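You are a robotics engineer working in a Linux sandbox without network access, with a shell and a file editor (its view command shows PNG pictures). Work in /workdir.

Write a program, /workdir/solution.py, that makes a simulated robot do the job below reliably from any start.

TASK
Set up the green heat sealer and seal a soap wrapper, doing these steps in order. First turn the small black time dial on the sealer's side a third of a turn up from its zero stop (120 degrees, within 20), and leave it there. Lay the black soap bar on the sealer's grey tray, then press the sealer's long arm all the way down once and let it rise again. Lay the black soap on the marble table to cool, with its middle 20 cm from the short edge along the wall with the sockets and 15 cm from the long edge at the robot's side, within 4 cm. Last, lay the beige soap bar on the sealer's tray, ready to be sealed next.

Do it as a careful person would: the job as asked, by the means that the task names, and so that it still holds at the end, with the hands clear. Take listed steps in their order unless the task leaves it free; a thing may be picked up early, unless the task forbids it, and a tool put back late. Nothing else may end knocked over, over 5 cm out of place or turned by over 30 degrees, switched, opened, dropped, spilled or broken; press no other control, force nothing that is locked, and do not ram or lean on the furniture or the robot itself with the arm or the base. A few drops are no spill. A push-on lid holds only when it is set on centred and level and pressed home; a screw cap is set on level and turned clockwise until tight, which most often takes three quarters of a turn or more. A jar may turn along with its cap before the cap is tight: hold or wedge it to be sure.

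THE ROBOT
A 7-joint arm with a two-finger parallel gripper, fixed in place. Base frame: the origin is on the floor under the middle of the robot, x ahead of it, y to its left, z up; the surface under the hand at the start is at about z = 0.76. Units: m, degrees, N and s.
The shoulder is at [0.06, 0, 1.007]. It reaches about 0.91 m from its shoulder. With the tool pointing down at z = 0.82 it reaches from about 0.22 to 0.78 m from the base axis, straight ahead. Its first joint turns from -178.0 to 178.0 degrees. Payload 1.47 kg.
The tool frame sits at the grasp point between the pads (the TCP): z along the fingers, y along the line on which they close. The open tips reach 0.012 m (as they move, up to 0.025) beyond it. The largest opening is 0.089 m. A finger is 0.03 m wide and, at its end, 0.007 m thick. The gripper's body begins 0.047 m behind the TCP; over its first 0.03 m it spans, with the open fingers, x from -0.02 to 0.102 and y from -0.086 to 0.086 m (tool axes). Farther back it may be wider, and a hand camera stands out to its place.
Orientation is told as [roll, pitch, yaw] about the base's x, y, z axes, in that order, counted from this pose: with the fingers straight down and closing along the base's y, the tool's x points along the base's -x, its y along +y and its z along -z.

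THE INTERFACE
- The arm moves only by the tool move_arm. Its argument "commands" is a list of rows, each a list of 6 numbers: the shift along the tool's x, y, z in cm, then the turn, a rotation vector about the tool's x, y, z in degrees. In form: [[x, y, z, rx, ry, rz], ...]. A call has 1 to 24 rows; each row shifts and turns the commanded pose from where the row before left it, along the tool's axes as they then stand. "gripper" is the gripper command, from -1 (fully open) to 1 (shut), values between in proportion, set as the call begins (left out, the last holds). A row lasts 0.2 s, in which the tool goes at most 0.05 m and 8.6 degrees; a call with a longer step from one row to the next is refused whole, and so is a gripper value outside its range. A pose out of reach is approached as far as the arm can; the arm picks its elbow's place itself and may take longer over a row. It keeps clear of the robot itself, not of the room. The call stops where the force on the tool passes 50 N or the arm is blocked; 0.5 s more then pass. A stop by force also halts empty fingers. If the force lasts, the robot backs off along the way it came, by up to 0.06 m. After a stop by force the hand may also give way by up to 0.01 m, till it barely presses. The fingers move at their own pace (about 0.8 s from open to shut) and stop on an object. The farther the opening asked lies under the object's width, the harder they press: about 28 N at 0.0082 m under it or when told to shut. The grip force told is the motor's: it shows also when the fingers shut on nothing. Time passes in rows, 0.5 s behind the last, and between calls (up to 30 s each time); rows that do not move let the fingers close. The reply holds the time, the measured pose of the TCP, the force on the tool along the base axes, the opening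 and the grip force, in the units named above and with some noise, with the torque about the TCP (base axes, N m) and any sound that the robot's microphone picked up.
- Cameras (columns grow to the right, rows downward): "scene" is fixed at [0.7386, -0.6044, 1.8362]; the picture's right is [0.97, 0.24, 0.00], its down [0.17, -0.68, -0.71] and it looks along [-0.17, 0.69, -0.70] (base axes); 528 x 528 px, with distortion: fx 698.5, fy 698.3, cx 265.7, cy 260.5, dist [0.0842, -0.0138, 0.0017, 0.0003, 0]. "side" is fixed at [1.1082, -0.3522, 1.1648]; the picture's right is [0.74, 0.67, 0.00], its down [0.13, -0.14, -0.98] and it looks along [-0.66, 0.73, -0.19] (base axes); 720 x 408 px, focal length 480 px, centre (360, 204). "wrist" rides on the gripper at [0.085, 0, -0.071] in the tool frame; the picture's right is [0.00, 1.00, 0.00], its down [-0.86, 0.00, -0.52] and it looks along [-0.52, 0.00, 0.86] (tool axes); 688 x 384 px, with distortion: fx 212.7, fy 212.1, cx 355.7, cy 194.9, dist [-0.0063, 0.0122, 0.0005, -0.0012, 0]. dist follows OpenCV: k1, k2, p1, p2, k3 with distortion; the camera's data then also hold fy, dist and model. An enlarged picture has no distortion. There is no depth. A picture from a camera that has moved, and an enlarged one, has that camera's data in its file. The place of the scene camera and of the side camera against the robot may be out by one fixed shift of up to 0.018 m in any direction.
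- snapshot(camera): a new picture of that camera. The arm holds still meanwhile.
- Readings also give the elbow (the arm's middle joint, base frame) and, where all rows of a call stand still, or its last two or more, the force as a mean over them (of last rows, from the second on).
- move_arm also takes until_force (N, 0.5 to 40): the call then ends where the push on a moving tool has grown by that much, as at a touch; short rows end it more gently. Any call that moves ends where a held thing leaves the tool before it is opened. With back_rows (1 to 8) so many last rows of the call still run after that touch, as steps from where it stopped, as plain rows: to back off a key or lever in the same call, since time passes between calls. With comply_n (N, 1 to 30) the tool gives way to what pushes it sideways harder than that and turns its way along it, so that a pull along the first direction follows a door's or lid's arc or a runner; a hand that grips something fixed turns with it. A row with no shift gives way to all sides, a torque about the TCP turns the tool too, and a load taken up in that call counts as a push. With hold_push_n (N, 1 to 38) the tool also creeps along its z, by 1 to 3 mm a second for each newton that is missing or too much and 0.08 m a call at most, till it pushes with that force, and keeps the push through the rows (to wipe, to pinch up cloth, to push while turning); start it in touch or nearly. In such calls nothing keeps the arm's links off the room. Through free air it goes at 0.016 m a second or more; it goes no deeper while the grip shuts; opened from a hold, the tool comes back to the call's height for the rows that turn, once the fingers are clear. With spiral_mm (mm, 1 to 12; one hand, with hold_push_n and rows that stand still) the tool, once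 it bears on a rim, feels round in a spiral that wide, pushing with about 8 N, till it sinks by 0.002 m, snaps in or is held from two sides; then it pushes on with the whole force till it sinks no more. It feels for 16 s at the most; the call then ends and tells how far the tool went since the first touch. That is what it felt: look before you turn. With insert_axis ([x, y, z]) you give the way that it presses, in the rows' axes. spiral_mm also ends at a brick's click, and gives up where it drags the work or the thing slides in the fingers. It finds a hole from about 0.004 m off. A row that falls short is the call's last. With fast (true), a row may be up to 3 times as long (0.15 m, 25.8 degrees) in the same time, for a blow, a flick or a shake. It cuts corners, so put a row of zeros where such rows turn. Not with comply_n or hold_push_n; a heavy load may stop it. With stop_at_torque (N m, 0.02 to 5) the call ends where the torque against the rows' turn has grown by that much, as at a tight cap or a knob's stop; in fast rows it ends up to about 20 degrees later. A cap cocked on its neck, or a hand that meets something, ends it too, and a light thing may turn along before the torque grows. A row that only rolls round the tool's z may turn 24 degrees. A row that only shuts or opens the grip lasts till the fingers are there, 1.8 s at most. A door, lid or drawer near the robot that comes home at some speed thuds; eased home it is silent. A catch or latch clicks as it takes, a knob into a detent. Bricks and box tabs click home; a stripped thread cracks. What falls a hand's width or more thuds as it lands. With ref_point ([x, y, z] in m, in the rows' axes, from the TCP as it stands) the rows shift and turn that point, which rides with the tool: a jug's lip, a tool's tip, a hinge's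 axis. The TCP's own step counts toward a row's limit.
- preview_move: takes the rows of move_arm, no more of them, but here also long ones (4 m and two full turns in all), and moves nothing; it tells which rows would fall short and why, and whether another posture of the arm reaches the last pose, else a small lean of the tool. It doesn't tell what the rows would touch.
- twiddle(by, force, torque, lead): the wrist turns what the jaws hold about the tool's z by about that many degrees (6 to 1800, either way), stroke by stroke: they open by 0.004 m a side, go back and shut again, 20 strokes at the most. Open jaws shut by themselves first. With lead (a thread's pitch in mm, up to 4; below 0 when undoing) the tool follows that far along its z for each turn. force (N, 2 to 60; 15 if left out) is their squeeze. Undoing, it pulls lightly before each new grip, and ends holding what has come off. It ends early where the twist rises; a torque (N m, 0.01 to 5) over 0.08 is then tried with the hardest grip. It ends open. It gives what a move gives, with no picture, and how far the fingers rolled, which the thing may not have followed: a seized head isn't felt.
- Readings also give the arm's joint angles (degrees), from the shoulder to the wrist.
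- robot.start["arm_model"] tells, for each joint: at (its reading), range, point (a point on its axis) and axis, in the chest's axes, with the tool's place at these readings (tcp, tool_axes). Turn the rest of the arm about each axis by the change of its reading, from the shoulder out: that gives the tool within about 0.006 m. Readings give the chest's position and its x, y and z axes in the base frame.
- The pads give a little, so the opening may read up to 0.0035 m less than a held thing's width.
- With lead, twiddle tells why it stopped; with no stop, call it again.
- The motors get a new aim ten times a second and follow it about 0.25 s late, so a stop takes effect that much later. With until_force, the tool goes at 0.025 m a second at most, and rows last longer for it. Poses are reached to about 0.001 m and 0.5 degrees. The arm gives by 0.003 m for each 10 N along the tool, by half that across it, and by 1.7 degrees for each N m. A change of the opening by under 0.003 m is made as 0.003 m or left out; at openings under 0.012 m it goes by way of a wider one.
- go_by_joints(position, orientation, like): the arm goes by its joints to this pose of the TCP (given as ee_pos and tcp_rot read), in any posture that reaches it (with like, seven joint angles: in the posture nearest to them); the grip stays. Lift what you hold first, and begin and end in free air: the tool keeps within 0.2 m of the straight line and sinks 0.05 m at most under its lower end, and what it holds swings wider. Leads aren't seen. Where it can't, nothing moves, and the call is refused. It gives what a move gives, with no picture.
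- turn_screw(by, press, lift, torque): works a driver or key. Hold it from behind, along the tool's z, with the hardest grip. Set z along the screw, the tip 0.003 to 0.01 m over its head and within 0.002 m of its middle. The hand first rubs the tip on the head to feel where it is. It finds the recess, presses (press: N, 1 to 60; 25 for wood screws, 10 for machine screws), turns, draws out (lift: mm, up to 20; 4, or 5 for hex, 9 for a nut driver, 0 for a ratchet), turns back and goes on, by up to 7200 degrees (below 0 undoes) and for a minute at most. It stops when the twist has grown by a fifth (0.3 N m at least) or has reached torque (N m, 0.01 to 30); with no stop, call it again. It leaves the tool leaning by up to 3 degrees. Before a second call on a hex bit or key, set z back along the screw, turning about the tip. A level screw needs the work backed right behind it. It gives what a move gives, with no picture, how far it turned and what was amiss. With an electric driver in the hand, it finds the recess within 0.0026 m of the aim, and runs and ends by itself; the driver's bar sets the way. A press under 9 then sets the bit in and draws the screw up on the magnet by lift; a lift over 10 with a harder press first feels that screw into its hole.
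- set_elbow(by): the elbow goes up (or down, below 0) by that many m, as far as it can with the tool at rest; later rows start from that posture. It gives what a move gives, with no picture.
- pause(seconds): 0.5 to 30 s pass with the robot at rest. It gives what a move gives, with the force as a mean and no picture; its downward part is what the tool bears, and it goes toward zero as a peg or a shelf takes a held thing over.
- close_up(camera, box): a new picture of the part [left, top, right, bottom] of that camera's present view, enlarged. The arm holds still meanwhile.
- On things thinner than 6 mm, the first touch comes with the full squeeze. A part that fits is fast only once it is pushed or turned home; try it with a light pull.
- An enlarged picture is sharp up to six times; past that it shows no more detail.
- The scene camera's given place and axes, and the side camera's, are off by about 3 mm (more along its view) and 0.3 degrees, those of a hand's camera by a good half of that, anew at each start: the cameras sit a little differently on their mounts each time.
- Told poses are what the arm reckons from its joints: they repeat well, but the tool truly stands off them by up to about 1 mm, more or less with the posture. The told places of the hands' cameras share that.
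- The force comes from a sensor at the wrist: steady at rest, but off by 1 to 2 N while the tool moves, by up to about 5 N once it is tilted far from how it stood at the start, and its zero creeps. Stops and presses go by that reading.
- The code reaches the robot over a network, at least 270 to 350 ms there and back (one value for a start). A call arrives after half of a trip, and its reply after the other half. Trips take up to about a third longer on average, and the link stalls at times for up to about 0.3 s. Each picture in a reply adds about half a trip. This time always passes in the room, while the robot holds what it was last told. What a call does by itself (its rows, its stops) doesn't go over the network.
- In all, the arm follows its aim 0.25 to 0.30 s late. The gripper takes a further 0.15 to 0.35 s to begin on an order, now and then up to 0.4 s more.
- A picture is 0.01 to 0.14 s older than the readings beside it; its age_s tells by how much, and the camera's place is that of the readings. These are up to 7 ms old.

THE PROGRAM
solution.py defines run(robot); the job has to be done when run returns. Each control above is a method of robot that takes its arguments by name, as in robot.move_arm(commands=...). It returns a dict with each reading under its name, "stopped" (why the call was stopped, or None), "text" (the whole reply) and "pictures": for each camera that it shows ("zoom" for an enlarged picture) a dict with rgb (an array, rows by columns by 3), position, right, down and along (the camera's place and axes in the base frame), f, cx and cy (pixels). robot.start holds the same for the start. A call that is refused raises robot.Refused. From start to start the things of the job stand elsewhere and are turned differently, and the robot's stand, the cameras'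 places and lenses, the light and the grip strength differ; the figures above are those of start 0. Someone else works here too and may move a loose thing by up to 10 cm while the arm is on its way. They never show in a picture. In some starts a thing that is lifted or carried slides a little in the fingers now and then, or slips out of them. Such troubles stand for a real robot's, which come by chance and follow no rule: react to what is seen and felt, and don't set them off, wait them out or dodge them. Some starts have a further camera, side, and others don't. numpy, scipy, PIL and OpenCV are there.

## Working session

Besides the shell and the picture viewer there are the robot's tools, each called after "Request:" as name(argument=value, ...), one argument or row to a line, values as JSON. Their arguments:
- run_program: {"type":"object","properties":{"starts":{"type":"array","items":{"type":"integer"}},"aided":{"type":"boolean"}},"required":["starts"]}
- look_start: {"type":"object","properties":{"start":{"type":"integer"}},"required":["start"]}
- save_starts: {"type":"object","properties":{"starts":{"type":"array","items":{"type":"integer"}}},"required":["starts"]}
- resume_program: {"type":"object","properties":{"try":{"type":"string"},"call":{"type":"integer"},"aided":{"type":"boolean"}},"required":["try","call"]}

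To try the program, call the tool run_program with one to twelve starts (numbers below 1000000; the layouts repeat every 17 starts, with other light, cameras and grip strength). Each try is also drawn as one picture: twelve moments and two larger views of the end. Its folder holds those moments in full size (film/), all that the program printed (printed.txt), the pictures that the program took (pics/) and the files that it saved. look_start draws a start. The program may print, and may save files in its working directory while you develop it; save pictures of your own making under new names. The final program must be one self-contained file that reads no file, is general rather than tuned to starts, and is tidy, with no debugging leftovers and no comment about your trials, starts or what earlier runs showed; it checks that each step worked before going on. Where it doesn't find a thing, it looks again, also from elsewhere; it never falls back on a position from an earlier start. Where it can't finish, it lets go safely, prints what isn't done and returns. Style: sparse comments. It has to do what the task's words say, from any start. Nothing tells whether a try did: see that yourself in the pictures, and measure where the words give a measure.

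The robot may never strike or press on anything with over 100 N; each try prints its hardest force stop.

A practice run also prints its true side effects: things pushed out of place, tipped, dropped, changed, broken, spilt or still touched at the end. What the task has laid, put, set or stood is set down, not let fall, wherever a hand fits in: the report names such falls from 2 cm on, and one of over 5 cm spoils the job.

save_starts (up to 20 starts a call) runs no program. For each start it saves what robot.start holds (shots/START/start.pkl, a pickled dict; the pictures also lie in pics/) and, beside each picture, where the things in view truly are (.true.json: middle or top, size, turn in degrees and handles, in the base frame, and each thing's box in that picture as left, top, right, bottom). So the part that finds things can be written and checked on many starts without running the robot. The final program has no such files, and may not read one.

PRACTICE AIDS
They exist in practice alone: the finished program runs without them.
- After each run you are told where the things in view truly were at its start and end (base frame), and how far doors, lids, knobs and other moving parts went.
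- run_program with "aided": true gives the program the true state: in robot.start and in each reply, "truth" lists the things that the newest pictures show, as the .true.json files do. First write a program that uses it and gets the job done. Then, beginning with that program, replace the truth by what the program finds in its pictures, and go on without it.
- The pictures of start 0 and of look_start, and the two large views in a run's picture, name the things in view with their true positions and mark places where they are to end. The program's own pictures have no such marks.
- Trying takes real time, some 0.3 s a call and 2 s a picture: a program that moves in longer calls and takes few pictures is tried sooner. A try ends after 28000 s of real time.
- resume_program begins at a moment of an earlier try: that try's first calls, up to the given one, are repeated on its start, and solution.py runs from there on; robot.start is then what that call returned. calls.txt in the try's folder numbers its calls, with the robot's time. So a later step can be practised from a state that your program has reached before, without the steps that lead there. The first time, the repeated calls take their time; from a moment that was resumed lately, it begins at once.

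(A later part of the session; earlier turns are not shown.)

View /workdir/dev/m1.png

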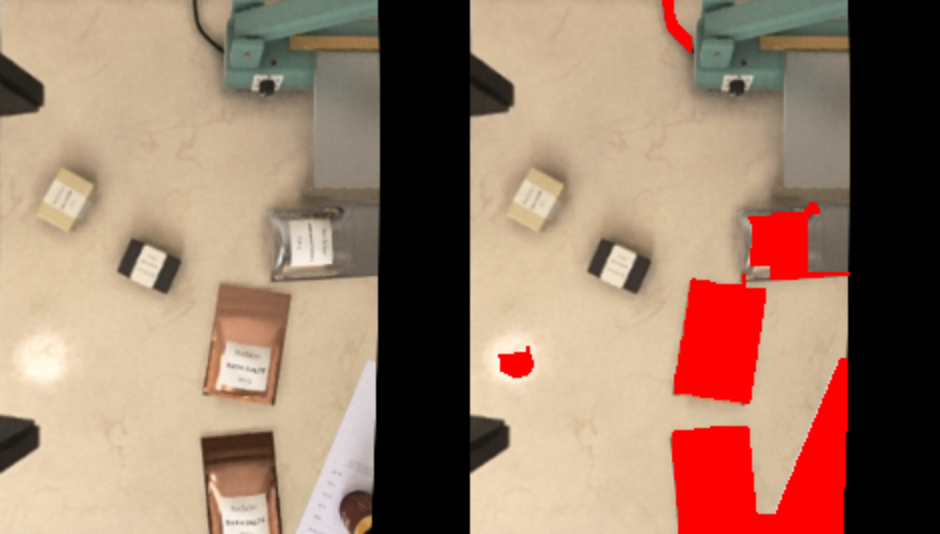

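```bash
cd /workdir && ls && wc -l src/*.py && cat src/a_geometry.py
```

```text
__pycache__
build.sh
dev
pics
runs
shots
solution.py
src
start0
  171 src/a_geometry.py
  457 src/b_vision.py
  116 src/c_arm.py
  282 src/d_plan.py
  428 src/e_job.py
 1454 total
"""Set the heat sealer's dial, seal the black soap, lay it out to cool and load the beige one."""
from dataclasses import dataclass, replace
from functools import lru_cache
from itertools import product

import cv2
import numpy as np
from scipy.optimize import minimize
from scipy.spatial.transform import Rotation

TABLE_Z = 0.76
DIAL_TURN = 120.0
COOL_FROM_WALL_EDGE, COOL_FROM_NEAR_EDGE, COOL_TOLERANCE = 0.20, 0.15, 0.04

WALL_GAP, PLUG_DEPTH, CLUTTER_HEIGHT = 0.022, 0.038, 0.035

SOAP = np.array([0.080, 0.055, 0.024])
BAND = 0.040
COLOURS = ("black", "beige")

# The sealer's own frame: origin in the middle of the dial's label, x from the hinge
# to the handle, y into the housing, z up.
DIAL_HEIGHT, LABEL_HALF, KNOB_RADIUS, KNOB_LENGTH = 0.030, 0.020, 0.011, 0.015
ROUNDING = 0.0035
HINGE = np.array([-0.035, 0.040, 0.055])
POINTER_AT_ZERO = -120.0
LEVER_RAISED, HANDLE_REACH, HANDLE_TOP = 22.0, 0.245, 0.031
TRAY_LO, TRAY_HI = np.array([0.060, -0.154, -0.030]), np.array([0.210, 0.028, 0.028])

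UPPER_ARM, FOREARM, FOREARM_CRANK, WRIST_OFFSET, HAND_LENGTH = 0.298, 0.351, 12.75, 0.076, 0.247
MAX_OPENING, FINGER_HALF = 0.089, 0.015
TILTS = (-25, -12, 0, 10, 18, 26, 35, 45)
HOVER, CARRY_HEIGHT, EASY_BEND = 0.10, 0.035, 22.0
AMPLE, TIGHT_PLACING, TIGHT_GRASPING = 0.022, 0.008, 0.003
OPEN_TABLE = np.array([0.27, -0.28, 0.0])  # from the table's corner

X, Y, Z = np.eye(3)
FLIP, TOOL_AT_ZERO = np.diag([1.0, -1.0, -1.0]), np.diag([-1.0, 1.0, -1.0])
SIGNS = np.array(list(product((-1.0, 1.0), repeat=3)))


class Unfinished(Exception):
    pass


# ---------------------------------------------------------------- geometry

def turn(axis, degrees):
    return Rotation.from_rotvec(np.asarray(axis) * np.radians(degrees)).as_matrix()


def wrap(degrees, period=360.0):
    return (degrees + period / 2) % period - period / 2


def unit(v):
    return v / np.linalg.norm(v)


def bearing(v):
    return float(np.degrees(np.arctan2(v[1], v[0])))


@dataclass
class Pose:
    p: np.ndarray
    R: np.ndarray

    def __call__(self, points):
        return np.asarray(points, float) @ self.R.T + self.p

    def __matmul__(self, other):
        return replace(other, p=self(other.p), R=self.R @ other.R)

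    def inverse(self):
        return Pose(-self.R.T @ self.p, self.R.T)

    def shifted(self, by):
        return replace(self, p=self.p + by)

    def angle_to(self, other):
        return np.degrees(Rotation.from_matrix(self.R.T @ other.R).magnitude())


@dataclass
class Box(Pose):
    half: np.ndarray

    def corners(self):
        return self(SIGNS * self.half)

    def distance(self, points):
        d = np.abs((points - self.p) @ self.R) - self.half
        return np.linalg.norm(np.maximum(d, 0), axis=-1) + np.minimum(d.max(-1), 0)

    def grown(self, by):
        return replace(self, half=self.half + by)

    def samples(self, spacing=0.014):
        grid = [np.linspace(-h, h, int(np.ceil(2 * h / spacing)) + 1) for h in self.half]
        points = np.array(list(product(*grid)))
        return self(points[np.isclose(np.abs(points), self.half).sum(1) >= 2])


def level(p, yaw=0.0):
    return Pose(np.array(p, float), turn(Z, yaw))


def box(lo, hi):
    lo, hi = np.array(lo, float), np.array(hi, float)
    return Box((lo + hi) / 2, np.eye(3), np.abs(hi - lo) / 2)


def hand(p, heading, tilt=0.0, lean=0.0):
    """Tool pose with the camera side toward `heading` and the fingers tilted that way."""
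    R = Rotation.from_euler("ZYX", [heading, -tilt, lean], degrees=True).as_matrix()
    return Pose(np.array(p, float), R @ FLIP)


def line(start, end, step):
    count = int(np.linalg.norm(end.p - start.p) / step) + 1
    return [end.shifted((start.p - end.p) * k / count) for k in range(count - 1, -1, -1)]


def fingertip(opening):
    """How far the tips reach beyond the TCP: the fingers swing on links."""
    return np.sqrt(0.055 ** 2 - (opening / 2 - 0.009) ** 2) - 0.030


def by_tip_edge(pose):
    """Tool pose with the lower edge of the shut, tilted fingertips where the TCP was."""
    return pose @ Pose(np.array([FINGER_HALF, 0, -fingertip(0)]), np.eye(3))


def finger_boxes(opening):
    tip, gap = fingertip(opening), opening / 2
    parts = [box([-0.022, -0.052, -0.077], [0.022, 0.052, -0.045])]
    for s in (-1, 1):
        parts += [box([-FINGER_HALF, s * gap, tip - 0.04], [FINGER_HALF, s * (gap + 0.007), tip]),
                  box([-0.008, s * gap, tip - 0.04], [0.008, s * (gap + 0.013), tip - 0.014]),
                  box([-0.013, s * gap, tip - 0.055], [0.013, s * (gap + 0.024), tip - 0.038]),
                  box([-0.010, s * 0.01, -0.085], [0.010, s * (gap + 0.045), tip - 0.053])]
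    return parts


HAND_BACK = [box([-0.038, -0.050, -0.150], [0.038, 0.050, -0.077]),
             box([-0.045, -0.045, -0.290], [0.045, 0.045, -0.150]),
             box([-0.066, -0.020, -0.125], [-0.035, 0.020, -0.075]),
             box([0.072, -0.014, -0.096], [0.104, 0.014, -0.060]),
             box([0.038, -0.005, -0.125], [0.075, 0.005, -0.085])]


def lever_frame(angle):
    return Pose(HINGE, turn(-Y, angle))


@lru_cache(maxsize=None)
def sealer_boxes(angle=LEVER_RAISED):
    lever = lever_frame(angle)
    return {"housing": box([-0.055, 0, -0.025], [0.265, 0.080, 0.025]),
            "label": box([-LABEL_HALF, -0.001, -LABEL_HALF], [LABEL_HALF, 0, LABEL_HALF]),
            "sticker": box([0.205, -0.001, -0.012], [0.259, 0, 0.012]),
            "knob": box([-KNOB_RADIUS, -KNOB_LENGTH, -KNOB_RADIUS], [KNOB_RADIUS, 0, KNOB_RADIUS]),
            "strip": box([0.025, 0.030, 0.025], [0.245, 0.050, 0.032]),
            "tray": box([*TRAY_LO[:2], 0.025], TRAY_HI),
            "cheeks": box([-0.056, 0.007, 0.021], [-0.013, 0.073, 0.073]),
            "pressure bar": lever @ box([0.06, -0.008, -0.023], [0.28, 0.008, -0.012]),
            "lever": lever @ box([-0.018, -0.021, -0.012], [0.302, 0.021, 0.009]),
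            "handle": lever @ box([0.225, -0.026, 0.014], [0.295, 0.026, HANDLE_TOP])}
```

```bash
cd /workdir && cat src/d_plan.py
```

```text
# ---------------------------------------------------------------- planning

@dataclass
class Grasp(Pose):
    width: float
    opening: float


@lru_cache(maxsize=None)
def hand_points(millimetres):
    return np.vstack([part.samples() for part in finger_boxes(millimetres / 1000)]
                     + [part.grown(0.004).samples(0.02) for part in HAND_BACK])


def hand_shape(opening):
    return hand_points(round(opening * 1000))


def release_opening(width):
    return min(width + 0.014, MAX_OPENING)


def other(colour):
    return COLOURS[1 - COLOURS.index(colour)]


def standing(soap):
    return abs(soap.R[2, 2]) < 0.93


def cheapest(options, further_cost):
    """Branch and bound over (cost, option) pairs; returns the best total and its option."""
    best, choice = np.inf, None
    for cost, option in sorted(options, key=lambda pair: pair[0]):
        if cost >= best:
            break
        total = cost + further_cost(option, best - cost)
        if total < best:
            best, choice = total, option
    return best, choice


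class Workplace:
    """What has been seen of the table, and ways for the hand to move there without a bump."""

    def __init__(self, arm, picture, marble, sealer, corner):
        self.arm, self.marble, self.sealer, self.corner = arm, marble, sealer, corner
        self.soaps, self.expected, self.failed_grasps = {}, {}, []
        self.spot_soaps(picture, COLOURS)
        self.plugs = find_plugs(picture, corner)
        self.clutter = find_clutter(picture, marble, corner, self.boxes())

    def spot_sealer(self, picture):
        """The sealer as this picture shows it, or None; it replaces the known one if that has been moved."""
        for guess in (self.sealer, None):
            sealer, match = find_sealer(picture, self.marble, guess)
            if match > 0.65:
                if np.linalg.norm(sealer.p - self.sealer.p) > 0.012 or sealer.angle_to(self.sealer) > 2.5:
                    self.sealer = sealer
                return sealer
        return None

    def spot_soaps(self, picture, colours):
        seen = {}
        for colour in colours:
            known = self.soaps.get(colour)
            soap, match = find_soap(picture, self.marble, colour, self.sealer, known)
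            jumped = soap and known and np.linalg.norm(soap.p - known.p) > 0.12
            if match > (0.7 if jumped else 0.6):
                seen[colour] = self.soaps[colour] = soap
            if colour in seen or not known and match > 0.25:
                self.expected[colour] = soap.p
        return seen

    def search(self, pictures, colour):
        self.spot_soaps(pictures[0], [other(colour)])
        soap, match = search_soap(pictures, self.marble, colour, self.sealer, self.expected[colour])
        if soap:
            self.expected[colour] = soap.p
        if match > 0.6:
            self.soaps[colour] = soap

    def boxes(self, without=None):
        soaps = [soap for colour, soap in self.soaps.items() if colour != without]
        return [self.sealer @ part for part in sealer_boxes().values()] + soaps

    def above_support(self, points):
        tray = self.sealer @ box(TRAY_LO, TRAY_HI)
        return min(points[:, 2].min() - self.corner.p[2], tray.distance(points).min())

    def wall_room(self, points):
        return WALL_GAP - self.corner.inverse()(points)[:, 1].max()

    def clearance(self, points, without):
        """Room to the sides, for a hand that works close over the table or the tray."""
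        parts = dict(sealer_boxes(), tray=box(TRAY_LO, TRAY_HI - 0.018 * Z))
        local = self.sealer.inverse()(points)
        return min(self.wall_room(points),
                   self.plugs.distance(points).min(),
                   self.clutter.distance(points).min() + TIGHT_PLACING,
                   *(part.distance(local).min() for part in parts.values()),
                   *(soap.distance(points).min() for colour, soap in self.soaps.items() if colour != without))

    def crowding(self, pose, shape, without, least):
        """Cost of coming down to the pose and rising from it; infinite if that can't be done."""
        if not (self.arm.reaches(pose) and self.arm.reaches(pose.shifted(HOVER * Z))):
            return np.inf
        points, room = pose(shape), AMPLE
        for height in np.linspace(0, HOVER, 4):
            room = min(room, self.clearance(points + height * Z, without))
            if room < least:
                return np.inf
        return 1 - room / AMPLE + max(EASY_BEND - self.arm.bend(pose), 0) / 40

    def grasps(self, soap):
        heights = soap.corners()[:, 2]
        tips = max(heights.min() + 0.004, heights.max() - 0.033)
        for axis, sign, tilt, shift in product((1, 0), (1, -1), TILTS, (0, -0.012, 0.012)):
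            closing, width = sign * soap.R[:, axis], SOAP[axis]
            forward = unit(np.cross(Z, closing))
            R = np.column_stack([forward, closing, np.cross(forward, closing)]) @ turn(Y, tilt)
            p = soap.p + shift * forward - (fingertip(width) - 0.010) * R[:, 2]
            p[2] = tips - fingertip(width) * R[2, 2] + np.abs(R[2, :2]) @ [FINGER_HALF, width / 2 + 0.007]
            for opening in sorted({min(width + gap, MAX_OPENING) for gap in (0.011, 0.016, 0.022)}):
                grasp = Grasp(p, R, width, opening)
                cost = (((tilt - 18) / 40) ** 2 + ((width + 0.022 - opening) / 0.02) ** 2 + 25 * abs(shift)
                        + 0.3 * (axis == 0) + abs(self.arm.twist(grasp)) / 1000)
                tried = sum(grasp.angle_to(old) < 15 and np.linalg.norm(p - old.p) < 0.01
                            for old in self.failed_grasps)
                yield cost + 0.6 * tried, grasp

    def grasp_crowding(self, colour, grasp):
        soap, shape = self.soaps[colour], hand_shape(grasp.opening)
        if self.above_support(grasp(hand_shape(grasp.width))) < 0.002 or soap.distance(grasp(shape)).min() < 0.003:
            return np.inf
        return self.crowding(grasp, shape, colour, TIGHT_GRASPING)

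    def placing_crowding(self, colour, pose, held, width):
        if not self.arm.reaches(pose) or self.above_support(pose(hand_shape(width))) < 0.002:
            return np.inf
        shape = np.vstack([hand_shape(release_opening(width)), held.samples()])
        return self.crowding(pose, shape, colour, TIGHT_PLACING)

    def plan_placing(self, colour, grasp, held, spots):
        """The best (cost, tool pose) that lays the held bar flat on one of the (cost, place) spots."""
        flat = min((np.eye(3), FLIP), key=lambda R: (R @ held.R.T)[2, 2])
        options = []
        for (cost, spot), yaw in product(spots, range(0, 360, 15)):
            pose = Pose(spot + SOAP[2] / 2 * Z, turn(Z, yaw) @ flat) @ held.inverse()
            options.append((cost + abs(self.arm.twist(pose) - self.arm.twist(grasp)) / 1500, pose))
        return cheapest(options, lambda pose, _: self.placing_crowding(colour, pose, held, grasp.width))

    def liftable(self, colour):
        """Lying about flat, and neither under the tray's overhang nor close to the lever."""
        soap = self.soaps[colour]
        points = soap.samples() + 0.008 * Z
        by_lever = soap.p[2] > self.sealer(TRAY_HI)[2] and self.sealer.inverse()(points)[:, 1].max() > 0
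        return not standing(soap) and not by_lever and self.clearance(points, colour) > 0.004

    def plan_grasp(self, colour, spots):
        soap, hopeless = self.soaps[colour], set()
        if not self.liftable(colour):
            return None

        def further_cost(grasp, budget):
            held = grasp.inverse() @ soap
            grip = (*np.round(held.p, 3), *np.round(np.abs(held.R[2]), 2))
            cost = np.inf if grip in hopeless else self.grasp_crowding(colour, grasp)
            if cost < budget:
                cost += self.plan_placing(colour, grasp, held, spots)[0]
                if cost == np.inf:
                    hopeless.add(grip)
            return cost

        return cheapest(self.grasps(soap), further_cost)[1]

    def to_shift(self, colour, spot):
        """Which bars to try moving, in turn, when this one can't be taken straight to the spot."""
        neighbour = self.soaps.get(other(colour))
        if neighbour is None:
            return [colour]
        if neighbour.distance(spot) < 0.075:
            return [other(colour), colour]
        return [colour, other(colour)] if neighbour.distance(self.soaps[colour].p) < 0.10 else [colour]

    def ways_out(self, colour):
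        """(cost, shift) pairs that take a bar toward free room, a standing one best across its broad face."""
        soap, tray = self.soaps[colour], self.tray_spots()[0][1]
        points = soap.samples()
        fall, least = np.ptp(points[:, 2]) - SOAP[2], min(self.clearance(points, colour), 0.002) - 0.002
        for length, angle in product((0.04, 0.07), range(0, 360, 15)):
            way = turn(Z, angle) @ X
            end = soap.p + length * way
            if np.linalg.norm(end - tray) < 0.05 if soap.p[2] > tray[2] else self.corner.inverse()(end)[0] > 0.1:
                rooms = [self.clearance(points + d * way, colour) for d in np.linspace(0.008, length + fall, 5)]
                if min(rooms) > least:
                    yield -40 * np.minimum(rooms, 0.04).mean() - abs(way @ soap.R[:, 2]) / 2, length * way

    def plan_nudge(self, colour):
        """Where the shut fingertips come down, on a bar or behind a standing one, and their shift from there."""
        soap, shape, options = self.soaps[colour], hand_shape(0.0), []
        corners = soap.corners()
        crest = corners[corners[:, 2] > corners[:, 2].max() - 0.012].mean(0)
        hands = [(abs(heading) / 600 + tilt / 100, by_tip_edge(hand(crest, heading, tilt)))
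                 for heading, tilt in product(range(-90, 91, 30), (12, 25, 40, 55))]
        across = [soap.R @ [x, y, 0] for x, y in product((-0.03, 0, 0.03), (-0.018, 0, 0.018))]
        for cost, shift in sorted(self.ways_out(colour), key=lambda pair: pair[0])[:8]:
            way = unit(shift)
            if standing(soap):
                contacts = [(2 * back, -back * way - 0.012 * Z, True) for back in (0.035, 0.05)] + [(0.8, 0, False)]
            else:
                contacts = [(12 * np.linalg.norm(offset - 0.012 * way), offset, False) for offset in across]
            options += [(cost + extra + more, (start.shifted(offset), shift + behind * 0.02 * way, behind))
                        for (extra, offset, behind), (more, start) in product(contacts, hands)]

        def further_cost(option, budget):
            start, shift, behind = option
            cost = np.inf if behind and soap.distance(start(shape)).min() < 0.006 else 0.0
            for pose in line(start.shifted(shift), start, 0.02)[::-1] + [start.shifted(shift)]:
                if cost >= budget or self.above_support(pose(shape)) < 0.004:
                    return np.inf
                cost = max(cost, self.crowding(pose, shape, colour, TIGHT_GRASPING))
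            return cost

        return cheapest(options, further_cost)[1]

    def route(self, goal, shape, margin, without=None):
        """Poses to the goal that rise over what is in the way and keep from sweeping along the wall."""
        start, boxes = self.arm.pose, self.boxes(without)
        poses = self.arm.between(start, goal, 0.028)
        far = np.linalg.norm((goal.p - start.p)[:2]) > 0.12 or start.angle_to(goal) > 30
        if far and min(self.wall_room(pose(shape)) for pose in poses) < PLUG_DEPTH + margin:
            hub = np.array([*self.corner(OPEN_TABLE)[:2], min(start.p[2], goal.p[2])])
            stops = [start, self.arm.swung(start, hub), self.arm.swung(goal, hub), goal]
            poses = [pose for a, b in zip(stops, stops[1:]) for pose in self.arm.between(a, b, 0.028)]

        def room(points):
            return min(self.above_support(points), *(part.distance(points).min() for part in boxes + [self.clutter]))

        ends = [(end.p, room(end(shape))) for end in (start, goal)]
        bend = min(EASY_BEND, self.arm.bend(start), self.arm.bend(goal)) - 4
        heights = []
        for pose in poses:
            needed = min(margin, *(gap + 0.25 * np.linalg.norm(pose.p - p) for p, gap in ends)) - 0.002
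            raised = (pose.shifted(h * Z) for h in np.arange(0, 0.3, 0.005))
            free = next((up for up in raised if room(up(shape)) >= needed and self.arm.bend(up) >= bend), None)
            if free is None:
                raise Unfinished("there is no free way for the hand")
            heights.append(free.p[2] - pose.p[2])
        lifts = [max(heights[max(k - 1, 0):k + 2]) for k in range(len(poses))]
        poses = [pose.shifted(lift * Z) for pose, lift in zip(poses, lifts)]

        # Straight up and straight down at the ends, with a halt so that the arm doesn't cut the corner.
        up = [start.shifted(max(poses[0].p[2] - start.p[2], 0) * Z)] * 2 if lifts[0] else []
        return up + poses + ([poses[-1], goal] if lifts[-1] else [])

    def tray_spots(self):
        return [(20 * abs(y + 0.06) + 10 * abs(x - 0.132), self.sealer([x, y, TRAY_HI[2]]))
                for x, y in product((0.132, 0.122), (-0.06, -0.066, -0.072))]

    def cooling_place(self):
        return self.corner([COOL_FROM_NEAR_EDGE, -COOL_FROM_WALL_EDGE, 0])

    def cooling_spots(self):
        return [(0.0, self.cooling_place())] + [(0.45, self.cooling_place() + turn(Z, a) @ [0.012, 0, 0])
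                                                for a in range(0, 360, 60)]

    def spare_spots(self):
        """Places on the open table, away from the cooling place, to put a bar down for a while."""
        spots = [self.corner(OPEN_TABLE + [x, y, 0]) for x, y in product((-0.06, 0), (0, -0.06, -0.12, -0.18))]
        return [(np.linalg.norm(spot - self.corner(OPEN_TABLE)), spot) for spot in spots
                if np.linalg.norm(spot - self.cooling_place()) > 0.14]

    def on_tray(self, soap):
        corners = self.sealer.inverse()(soap.corners())
        inside = np.all(corners[:, :2] > TRAY_LO[:2] + 0.005) and np.all(corners[:, :2] < [TRAY_HI[0] - 0.005, 0.015])
        return inside and abs(corners[:, 2].max() - TRAY_HI[2] - SOAP[2]) < 0.015

    def cooling(self, soap):
        return np.linalg.norm(soap.p - self.cooling_place() - SOAP[2] / 2 * Z) < 0.6 * COOL_TOLERANCE
```

```bash
cd /workdir && cat src/e_job.py
```

```text
# --------------------------------------------------------------------- job

SURVEY_VIEWS = [hand([0.47, 0.03, 1.20], 0, 15), hand([0.55, 0.03, 1.22], 10, 28),
                hand([0.42, -0.12, 1.22], -20, 12), hand([0.42, 0.05, 1.12], 25, 15)]
DIAL_SWING = (-30.0, 10.0)  # the tray is in the hand's way beyond this
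DIAL_OPENING = 0.034


def carried_along(grasp, before, after):
    """The grasp moved as the bar's estimate has; the bar's two ends are alike."""
    spin = min((after.R @ np.diag(s) @ before.R.T for s in SIGNS if s.prod() > 0), key=lambda R: -np.trace(R))
    return replace(grasp, p=after.p + spin @ (grasp.p - before.p), R=spin @ grasp.R)


class Job:
    def __init__(self, robot):
        self.arm = Arm(robot)
        self.work = None
        self.held_width = None
        self.misses = 0

    # Looking

    def survey(self):
        arm = self.arm
        arm.move(arm.swung(arm.pose, SURVEY_VIEWS[0].p), gripper=-1)
        for view in SURVEY_VIEWS:
            arm.go_by_joints(view)
            picture = arm.picture()
            marble = marble_colour(picture, [0.42, 0.03, TABLE_Z])
            sealer, match = find_sealer(picture, marble)
            corner = find_corner(picture, sealer) if match > 0.65 else None
            if corner:
                self.work = Workplace(arm, picture, marble, sealer, corner)
                return
        raise Unfinished("the sealer and the table's corner can't be seen")

    def unwind(self, shape):
        """High over the open table there is room to bring the joints back to their plain posture."""
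        arm, high = self.arm, self.table_views()[0]
        arm.follow(self.work.route(arm.swung(arm.pose, high.p), shape, 0.03))
        if arm.pose.p[2] > TABLE_Z + 0.18:
            arm.go_by_joints(high)

    def travel(self, goal, opening=MAX_OPENING):
        shape = np.vstack([hand_shape(self.arm.opening), hand_shape(opening)])
        for attempt in range(3):
            if attempt or self.arm.wound_up():
                self.unwind(shape)
            if self.arm.follow(self.work.route(goal, shape, 0.03), gripper=grip_command(opening)):
                return
        raise Unfinished("the arm can't get to where it has to be")

    def look(self, *colours):
        return self.work.spot_soaps(self.arm.picture(), colours or COLOURS)

    def sealer_views(self):
        return [self.work.sealer @ hand(*view) for view in
                (([-0.02, -0.13, 0.36], 0, 32), ([0.0, -0.14, 0.27], -90, -15), ([-0.12, -0.20, 0.42], 10, 30))]

    def table_views(self):
        return [self.work.corner @ hand(*view) for view in
                (([0.25, -0.38, 0.42], 0, 15), ([0.22, -0.22, 0.28], 0, 10), ([0.28, -0.62, 0.34], -20, 15))]

    def close_views(self, place):
        """Two slanting views of a place, which between them show how a bar lies there."""
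        x, y, _ = self.work.corner.inverse()(place)
        stands = [(max(x - back, 0.18), min(y, -0.17) - aside) for back, aside in ((0.07, 0.14), (0.17, -0.01))]
        return [self.work.corner @ hand([*stand, 0.22], 0, 15 + 100 * (x - stand[0])) for stand in stands]

    def picture_from(self, view):
        self.travel(view)
        return self.arm.picture()

    def inspect_sealer(self):
        """Find the whole sealer afresh; returns the bars in sight and the lever's angle."""
        work = self.work
        for view in self.sealer_views():
            picture = self.picture_from(view)
            sealer = work.spot_sealer(picture)
            if sealer:
                return work.spot_soaps(picture, COLOURS), lever_angle(picture, work.marble, sealer)
        raise Unfinished("the sealer with its arm up can't be seen")

    def locate(self, colour):
        """Search for a bar: closely wherever it is expected or glimpsed, else from one wide view after another."""
        work, searched = self.work, []
        work.soaps.pop(colour, None)
        views = self.table_views()[:1] + self.sealer_views()[:2] + self.table_views()[1:]
        while colour not in work.soaps:
            place = work.expected.get(colour)
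            new = place is not None and all(np.linalg.norm(place - old) > 0.03 for old in searched)
            if new and len(searched) < 8 and all(map(self.arm.reaches, self.close_views(place))):
                searched.append(place)
                work.search([self.picture_from(view) for view in self.close_views(place)], colour)
            elif views:
                work.spot_soaps(self.picture_from(views.pop(0)), COLOURS)
            else:
                raise Unfinished(f"the {colour} soap can't be found")
        return work.soaps[colour]

    def rise(self, opening):
        """Open the fingers and go straight up as far as there is room."""
        self.arm.grip(opening)
        self.held_width = None
        self.arm.move(self.arm.pose.shifted(CARRY_HEIGHT * Z), step=0.012)
        points, height = self.arm.pose(hand_shape(opening)), 0.0
        while height < HOVER - CARRY_HEIGHT and self.work.clearance(points + (height + 0.013) * Z, None) > 0.003:
            height += 0.013
        self.arm.move(self.arm.pose.shifted(height * Z))

    # The dial

    def dial_pose(self, swing, back=0.0, standoff=0.003):
        """Fingers either side of the knob, slanting so that the hand's body clears the housing."""
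        corner = np.array([-FINGER_HALF, 0, fingertip(2 * KNOB_RADIUS) + back])
        fingers = hand([0, -standoff, -0.002], -90, -25) @ Pose(-corner, np.eye(3))
        return self.work.sealer @ Pose(np.zeros(3), turn(Y, swing)) @ fingers

    def dial_arc(self, first, last, degrees):
        return [self.dial_pose(a) for a in np.linspace(first, last, int(abs(last - first) / degrees) + 2)[1:]]

    def read_dial(self, back):
        """Look at the dial from close by; returns its turn from the zero stop, or None."""
        work = self.work
        self.arm.move(self.dial_pose(0, back), gripper=grip_command(DIAL_OPENING + 0.012))
        picture = self.arm.picture()
        work.spot_soaps(picture, COLOURS)
        zoom = self.arm.close_up(picture, work.sealer.p, 0.05)
        sealer, match = find_dial(zoom, work.marble, work.sealer)
        if match < 0.55 or np.linalg.norm(sealer.p - work.sealer.p) > 0.025:
            return None
        # A picture tells distance less well than direction, so the table's height has half a say.
        work.sealer = sealer.shifted((work.corner.p[2] + DIAL_HEIGHT - sealer.p[2]) / 2 * Z)
        pointer = read_pointer(zoom, sealer)
        return None if pointer is None else pointer - POINTER_AT_ZERO

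    def feel_for_label(self, swing):
        """Touch the housing beside the knob with the fingertips to learn just how far away it is."""
        arm, work = self.arm, self.work
        start = self.dial_pose(swing, standoff=0.009)
        arm.move(self.dial_pose(swing, 0.04, 0.009), gripper=grip_command(DIAL_OPENING))
        if not arm.move(start, step=0.004, until_force=6):
            return False
        if arm.follow(line(arm.pose, self.dial_pose(swing, standoff=-0.006), 0.0007), until_force=2.5):
            return False
        inward = work.sealer.R[:, 1]
        work.sealer = work.sealer.shifted(inward * (inward @ (arm.pose.p - self.dial_pose(swing, standoff=0).p)))
        return arm.move(self.dial_pose(swing))

    def stroke(self, first, last):
        """Grip the knob, centre on it by how the hand is drawn aside, turn it and let go."""
        arm, work, aimed = self.arm, self.work, self.dial_pose(first)
        arm.grip(2 * KNOB_RADIUS - 0.008)
        turned = abs(arm.opening - 2 * KNOB_RADIUS) < 0.004
        if turned:
            closing = aimed.R[:, 1]
            work.sealer = work.sealer.shifted(closing * (closing @ (arm.pose.p - aimed.p)))
            turned = arm.follow(self.dial_arc(first, last, 4), aimed=aimed, until_force=20)
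        arm.grip(DIAL_OPENING)
        return turned

    def turn_dial(self, by):
        arm = self.arm
        strokes = int(abs(by) / (np.ptp(DIAL_SWING) + 2)) + 1
        first, last = sorted((DIAL_SWING[1] - abs(by) / strokes, DIAL_SWING[1]), reverse=by < 0)
        going = self.feel_for_label(first) and self.stroke(first, last)
        for _ in range(strokes - 1):
            going = (going and arm.follow(self.dial_arc(last, first, 7), aimed=self.dial_pose(last))
                     and self.stroke(first, last))
        arm.move(arm.pose @ Pose(-0.04 * Z, np.eye(3)), step=0.01)

    def bars_at_dial(self):
        points = np.vstack([self.dial_pose(swing, back, 0.006)(hand_shape(DIAL_OPENING))
                            for swing in DIAL_SWING for back in (0, 0.03)])
        return [colour for colour, soap in self.work.soaps.items() if soap.distance(points).min() < 0.008]

    def set_dial(self):
        for _ in range(6):
            self.inspect_sealer()
            self.travel(self.dial_pose(0, 0.12), DIAL_OPENING + 0.012)
            if self.read_dial(0.12) is None:
                continue
            for _ in range(3):
                setting = None if self.bars_at_dial() else self.read_dial(0.045)
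                if setting is None:
                    break
                if abs(setting - DIAL_TURN) < 7:
                    self.arm.move(self.dial_pose(0, 0.12))
                    return
                self.turn_dial(DIAL_TURN - setting)
            self.arm.move(self.dial_pose(0, 0.12))
            for colour in self.bars_at_dial():
                self.clear_away(colour)
        raise Unfinished("the dial doesn't come to its setting")

    # The soap

    def holding(self):
        return self.held_width is not None and abs(self.arm.opening - self.held_width) < 0.006

    def aim(self, colour, grasp):
        """The grasp corrected by a new look at the bar; None if that has gone or lies too far off."""
        work, before = self.work, self.work.soaps[colour]
        if colour not in self.look():
            del work.soaps[colour]
            return None
        moved = carried_along(grasp, before, work.soaps[colour])
        close = np.linalg.norm(moved.p - grasp.p) < 0.012 and moved.angle_to(grasp) < 8
        return moved if close and work.grasp_crowding(colour, moved) < np.inf else None

    def pick(self, colour, grasp):
        """Close in on the bar, checking at each stage that it is still there; the final grasp or None."""
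        arm, work = self.arm, self.work
        self.travel(grasp.shifted(HOVER * Z), grasp.opening)
        for _ in range(2):
            grasp = self.aim(colour, grasp)
            if grasp is None or not arm.move(grasp.shifted(CARRY_HEIGHT * Z), step=0.015):
                return None
        if not arm.move(grasp, step=0.003, until_force=5):
            return None
        expected = work.soaps[colour]
        if np.linalg.norm(self.look(colour).get(colour, expected).p - expected.p) > 0.02:
            return None
        work.soaps[colour] = expected
        arm.grip(0.0)
        self.held_width = grasp.width
        return grasp if self.holding() else None

    def carry(self, colour, goal, shape):
        for attempt in range(3):
            if attempt == 2:
                self.unwind(shape)
            if not self.holding() or self.arm.follow(self.work.route(goal, shape, 0.018, colour)):
                return self.holding()
        raise Unfinished(f"the arm can't carry the {colour} soap to its place")

    def lower(self, pose):
        """Go down until the bar rests on something; returns how far above the pose that was."""
        arm, near = self.arm, pose.shifted(0.015 * Z)
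        free = arm.steady_force()[2]
        for _ in range(3):
            way = line(arm.pose, near, 0.003) if arm.pose.p[2] > near.p[2] else [arm.pose]
            touched = not arm.follow(way + line(way[-1], pose.shifted(-0.008 * Z), 0.0012), until_force=4)
            if not touched or not self.holding() or arm.steady_force()[2] - free > 0.7:
                break
        return arm.pose.p[2] - pose.p[2]

    def lay(self, colour, grasp, spots):
        """Carry the gripped bar to a spot and set it down; False if it left the fingers on the way."""
        arm, work = self.arm, self.work
        held = grasp.inverse() @ work.soaps.pop(colour)
        shape = np.vstack([hand_shape(grasp.width), held.samples()])
        arm.move(arm.pose.shifted(CARRY_HEIGHT * Z), step=0.008)
        for choice in (spots, spots, work.spare_spots, work.spare_spots):
            _, pose = work.plan_placing(colour, grasp, held, choice())
            if pose is None:
                continue
            if not self.carry(colour, pose.shifted(CARRY_HEIGHT * Z), shape):
                return False
            picture, sealer = arm.picture(), work.sealer
            if choice == work.tray_spots:
                work.spot_sealer(picture)
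            work.spot_soaps(picture, [other(colour)])
            if work.sealer is not sealer or work.placing_crowding(colour, pose, held, grasp.width) == np.inf:
                continue
            if self.lower(pose) < 0.019 or not self.holding():
                return self.holding()
            arm.move(pose.shifted(CARRY_HEIGHT * Z), step=0.008)
        raise Unfinished(f"there is no free place for the {colour} soap")

    def transfer(self, colour, grasp, spots):
        """One go at moving a bar; returns where it is then seen to lie if it was properly set down."""
        taken = self.pick(colour, grasp)
        self.misses = 0 if taken else self.misses + 1
        if taken is None:
            self.work.failed_grasps.append(grasp)
        laid = taken is not None and self.lay(colour, taken, spots)
        if taken:
            self.work.expected[colour] = self.arm.pose.p
        if self.held_width or self.arm.pose.p[2] < grasp.p[2] + HOVER / 2:
            self.rise(release_opening(grasp.width) if taken else grasp.opening)
            if not laid or colour not in self.look():
                self.locate(colour)
        return self.work.soaps[colour] if laid else None

    def nudge(self, colour):
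        """Slide a hemmed-in bar free or tip a standing one over; False if the fingers can't get at it."""
        arm, work = self.arm, self.work
        plan = work.plan_nudge(colour)
        if plan is None:
            return False
        start, shift, behind = plan
        lowest = start if behind else start.shifted(-0.012 * Z)
        self.travel(start.shifted(HOVER * Z), 0.0)
        if arm.move(lowest.shifted(0.022 * Z), step=0.006, until_force=4):
            arm.move(lowest, step=0.0015, until_force=3)
        pressed = arm.pose.shifted(-0.0015 * Z)
        arm.follow([pressed] + line(pressed, pressed.shifted(shift), 0.005), until_force=25)
        work.expected[colour] = work.soaps.pop(colour).p + shift
        self.rise(0.0)
        self.locate(colour)
        return True

    def plan(self, colour, spots):
        if colour not in self.work.soaps:
            self.locate(colour)
        return self.work.plan_grasp(colour, spots())

    def clear_away(self, colour):
        """One go at getting a bar onto the open table; False if there is no way to."""
        grasp = self.plan(colour, self.work.spare_spots)
        if grasp is None:
            return self.nudge(colour)
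        self.transfer(colour, grasp, self.work.spare_spots)
        return True

    def bring(self, colour, spots, in_place):
        for _ in range(16):
            grasp = self.plan(colour, spots)
            if grasp is None:
                if not any(map(self.clear_away, self.work.to_shift(colour, spots()[0][1]))):
                    break
            elif self.misses >= 3:
                self.misses = 0
                self.nudge(colour)
            else:
                soap = self.transfer(colour, grasp, spots)
                if soap and in_place(soap):
                    return
        raise Unfinished(f"the {colour} soap doesn't get to its place")

    def load(self, colour):
        self.bring(colour, self.work.tray_spots, self.work.on_tray)

    def cool(self):
        self.bring("black", self.work.cooling_spots, self.work.cooling)

    # The lever

    def press_pose(self, angle, above=0.0):
        """The edge of the shut fingertips on the lever's handle, slanting no more than the reach needs."""
        def on_handle(lever, gap, tilt):
            spot = lever_frame(lever)([HANDLE_REACH, 0, HANDLE_TOP + gap])
            return self.work.sealer @ by_tip_edge(hand(spot, 15, tilt))

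        return on_handle(angle, above, next((t for t in (40, 48, 56) if self.arm.reaches(on_handle(0, 0, t))), 62))

    def touch_handle(self):
        """With the black soap seen on the tray, bring the fingertips down onto the handle."""
        arm, work = self.arm, self.work
        for _ in range(5):
            seen, _ = self.inspect_sealer()
            if not work.on_tray(seen.get("black") or self.locate("black")):
                self.load("black")
                continue
            self.travel(self.press_pose(LEVER_RAISED, 0.04), 0.0)
            arm.move(self.press_pose(LEVER_RAISED, 0.015), step=0.01, until_force=5)
            touched = not arm.move(self.press_pose(LEVER_RAISED - 3), step=0.002, until_force=2)
            if touched and abs(arm.pose.p[2] - self.press_pose(LEVER_RAISED).p[2]) < 0.008:
                return
            arm.move(self.press_pose(LEVER_RAISED, 0.04), step=0.01)
        raise Unfinished("the sealer's handle can't be felt")

    def press_home(self):
        """Follow the lever's arc down and ease on until it bears on the housing; True if it does."""
        arm = self.arm
        arm.follow([self.press_pose(a) for a in np.arange(LEVER_RAISED - 1, 0, -1)], until_force=15)
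        spring = arm.steady_force()[2]
        for _ in range(5):
            arm.move(arm.pose.shifted(-0.007 * Z), step=0.0005)
            if arm.steady_force(1.0)[2] - spring > 3.5:
                return arm.pose.p[2] - self.press_pose(0).p[2] < 0.007
        return False

    def seal(self):
        arm = self.arm
        self.touch_handle()
        home = self.press_home()
        rising = [self.press_pose(a) for a in np.arange(1, LEVER_RAISED + 1, 1.5)]
        arm.follow([pose for pose in rising if pose.p[2] > arm.pose.p[2]])
        arm.move(self.press_pose(LEVER_RAISED, 0.05), step=0.01)
        if not home:
            raise Unfinished("the sealer's arm doesn't go all the way down")
        if self.inspect_sealer()[1] < LEVER_RAISED - 6:
            raise Unfinished("the sealer's arm hasn't risen again")

    # The end

    def check_result(self):
        work = self.work
        for _ in range(3):
            seen = work.spot_soaps(self.picture_from(self.table_views()[0]), COLOURS)
            if not work.cooling(seen.get("black") or self.locate("black")):
                self.cool()
            elif not work.on_tray(self.inspect_sealer()[0].get("beige") or self.locate("beige")):
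                self.load("beige")
            else:
                return
        raise Unfinished("the soaps don't stay in their places")

    def let_go(self):
        arm = self.arm
        if self.holding():
            arm.move(arm.pose.shifted(-0.15 * Z), step=0.002, until_force=4)
        if self.held_width:
            self.rise(release_opening(self.held_width))


def run(robot):
    job = Job(robot)
    steps = [("find the sealer and the table", job.survey),
             ("set the dial", job.set_dial),
             ("lay the black soap on the tray", lambda: job.load("black")),
             ("press the sealer's arm", job.seal),
             ("lay the black soap out to cool", job.cool),
             ("lay the beige soap on the tray", lambda: job.load("beige")),
             ("check that both soaps are in place", job.check_result)]
    for number, (_, step) in enumerate(steps):
        try:
            step()
        except Exception as trouble:
            job.let_go()
            print(f"Stopped: {trouble}. Not done: {'; '.join(name for name, _ in steps[number:])}.")
            return
    print("Done: the dial is set, the black soap is sealed and cooling, the beige soap is on the tray.")
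```

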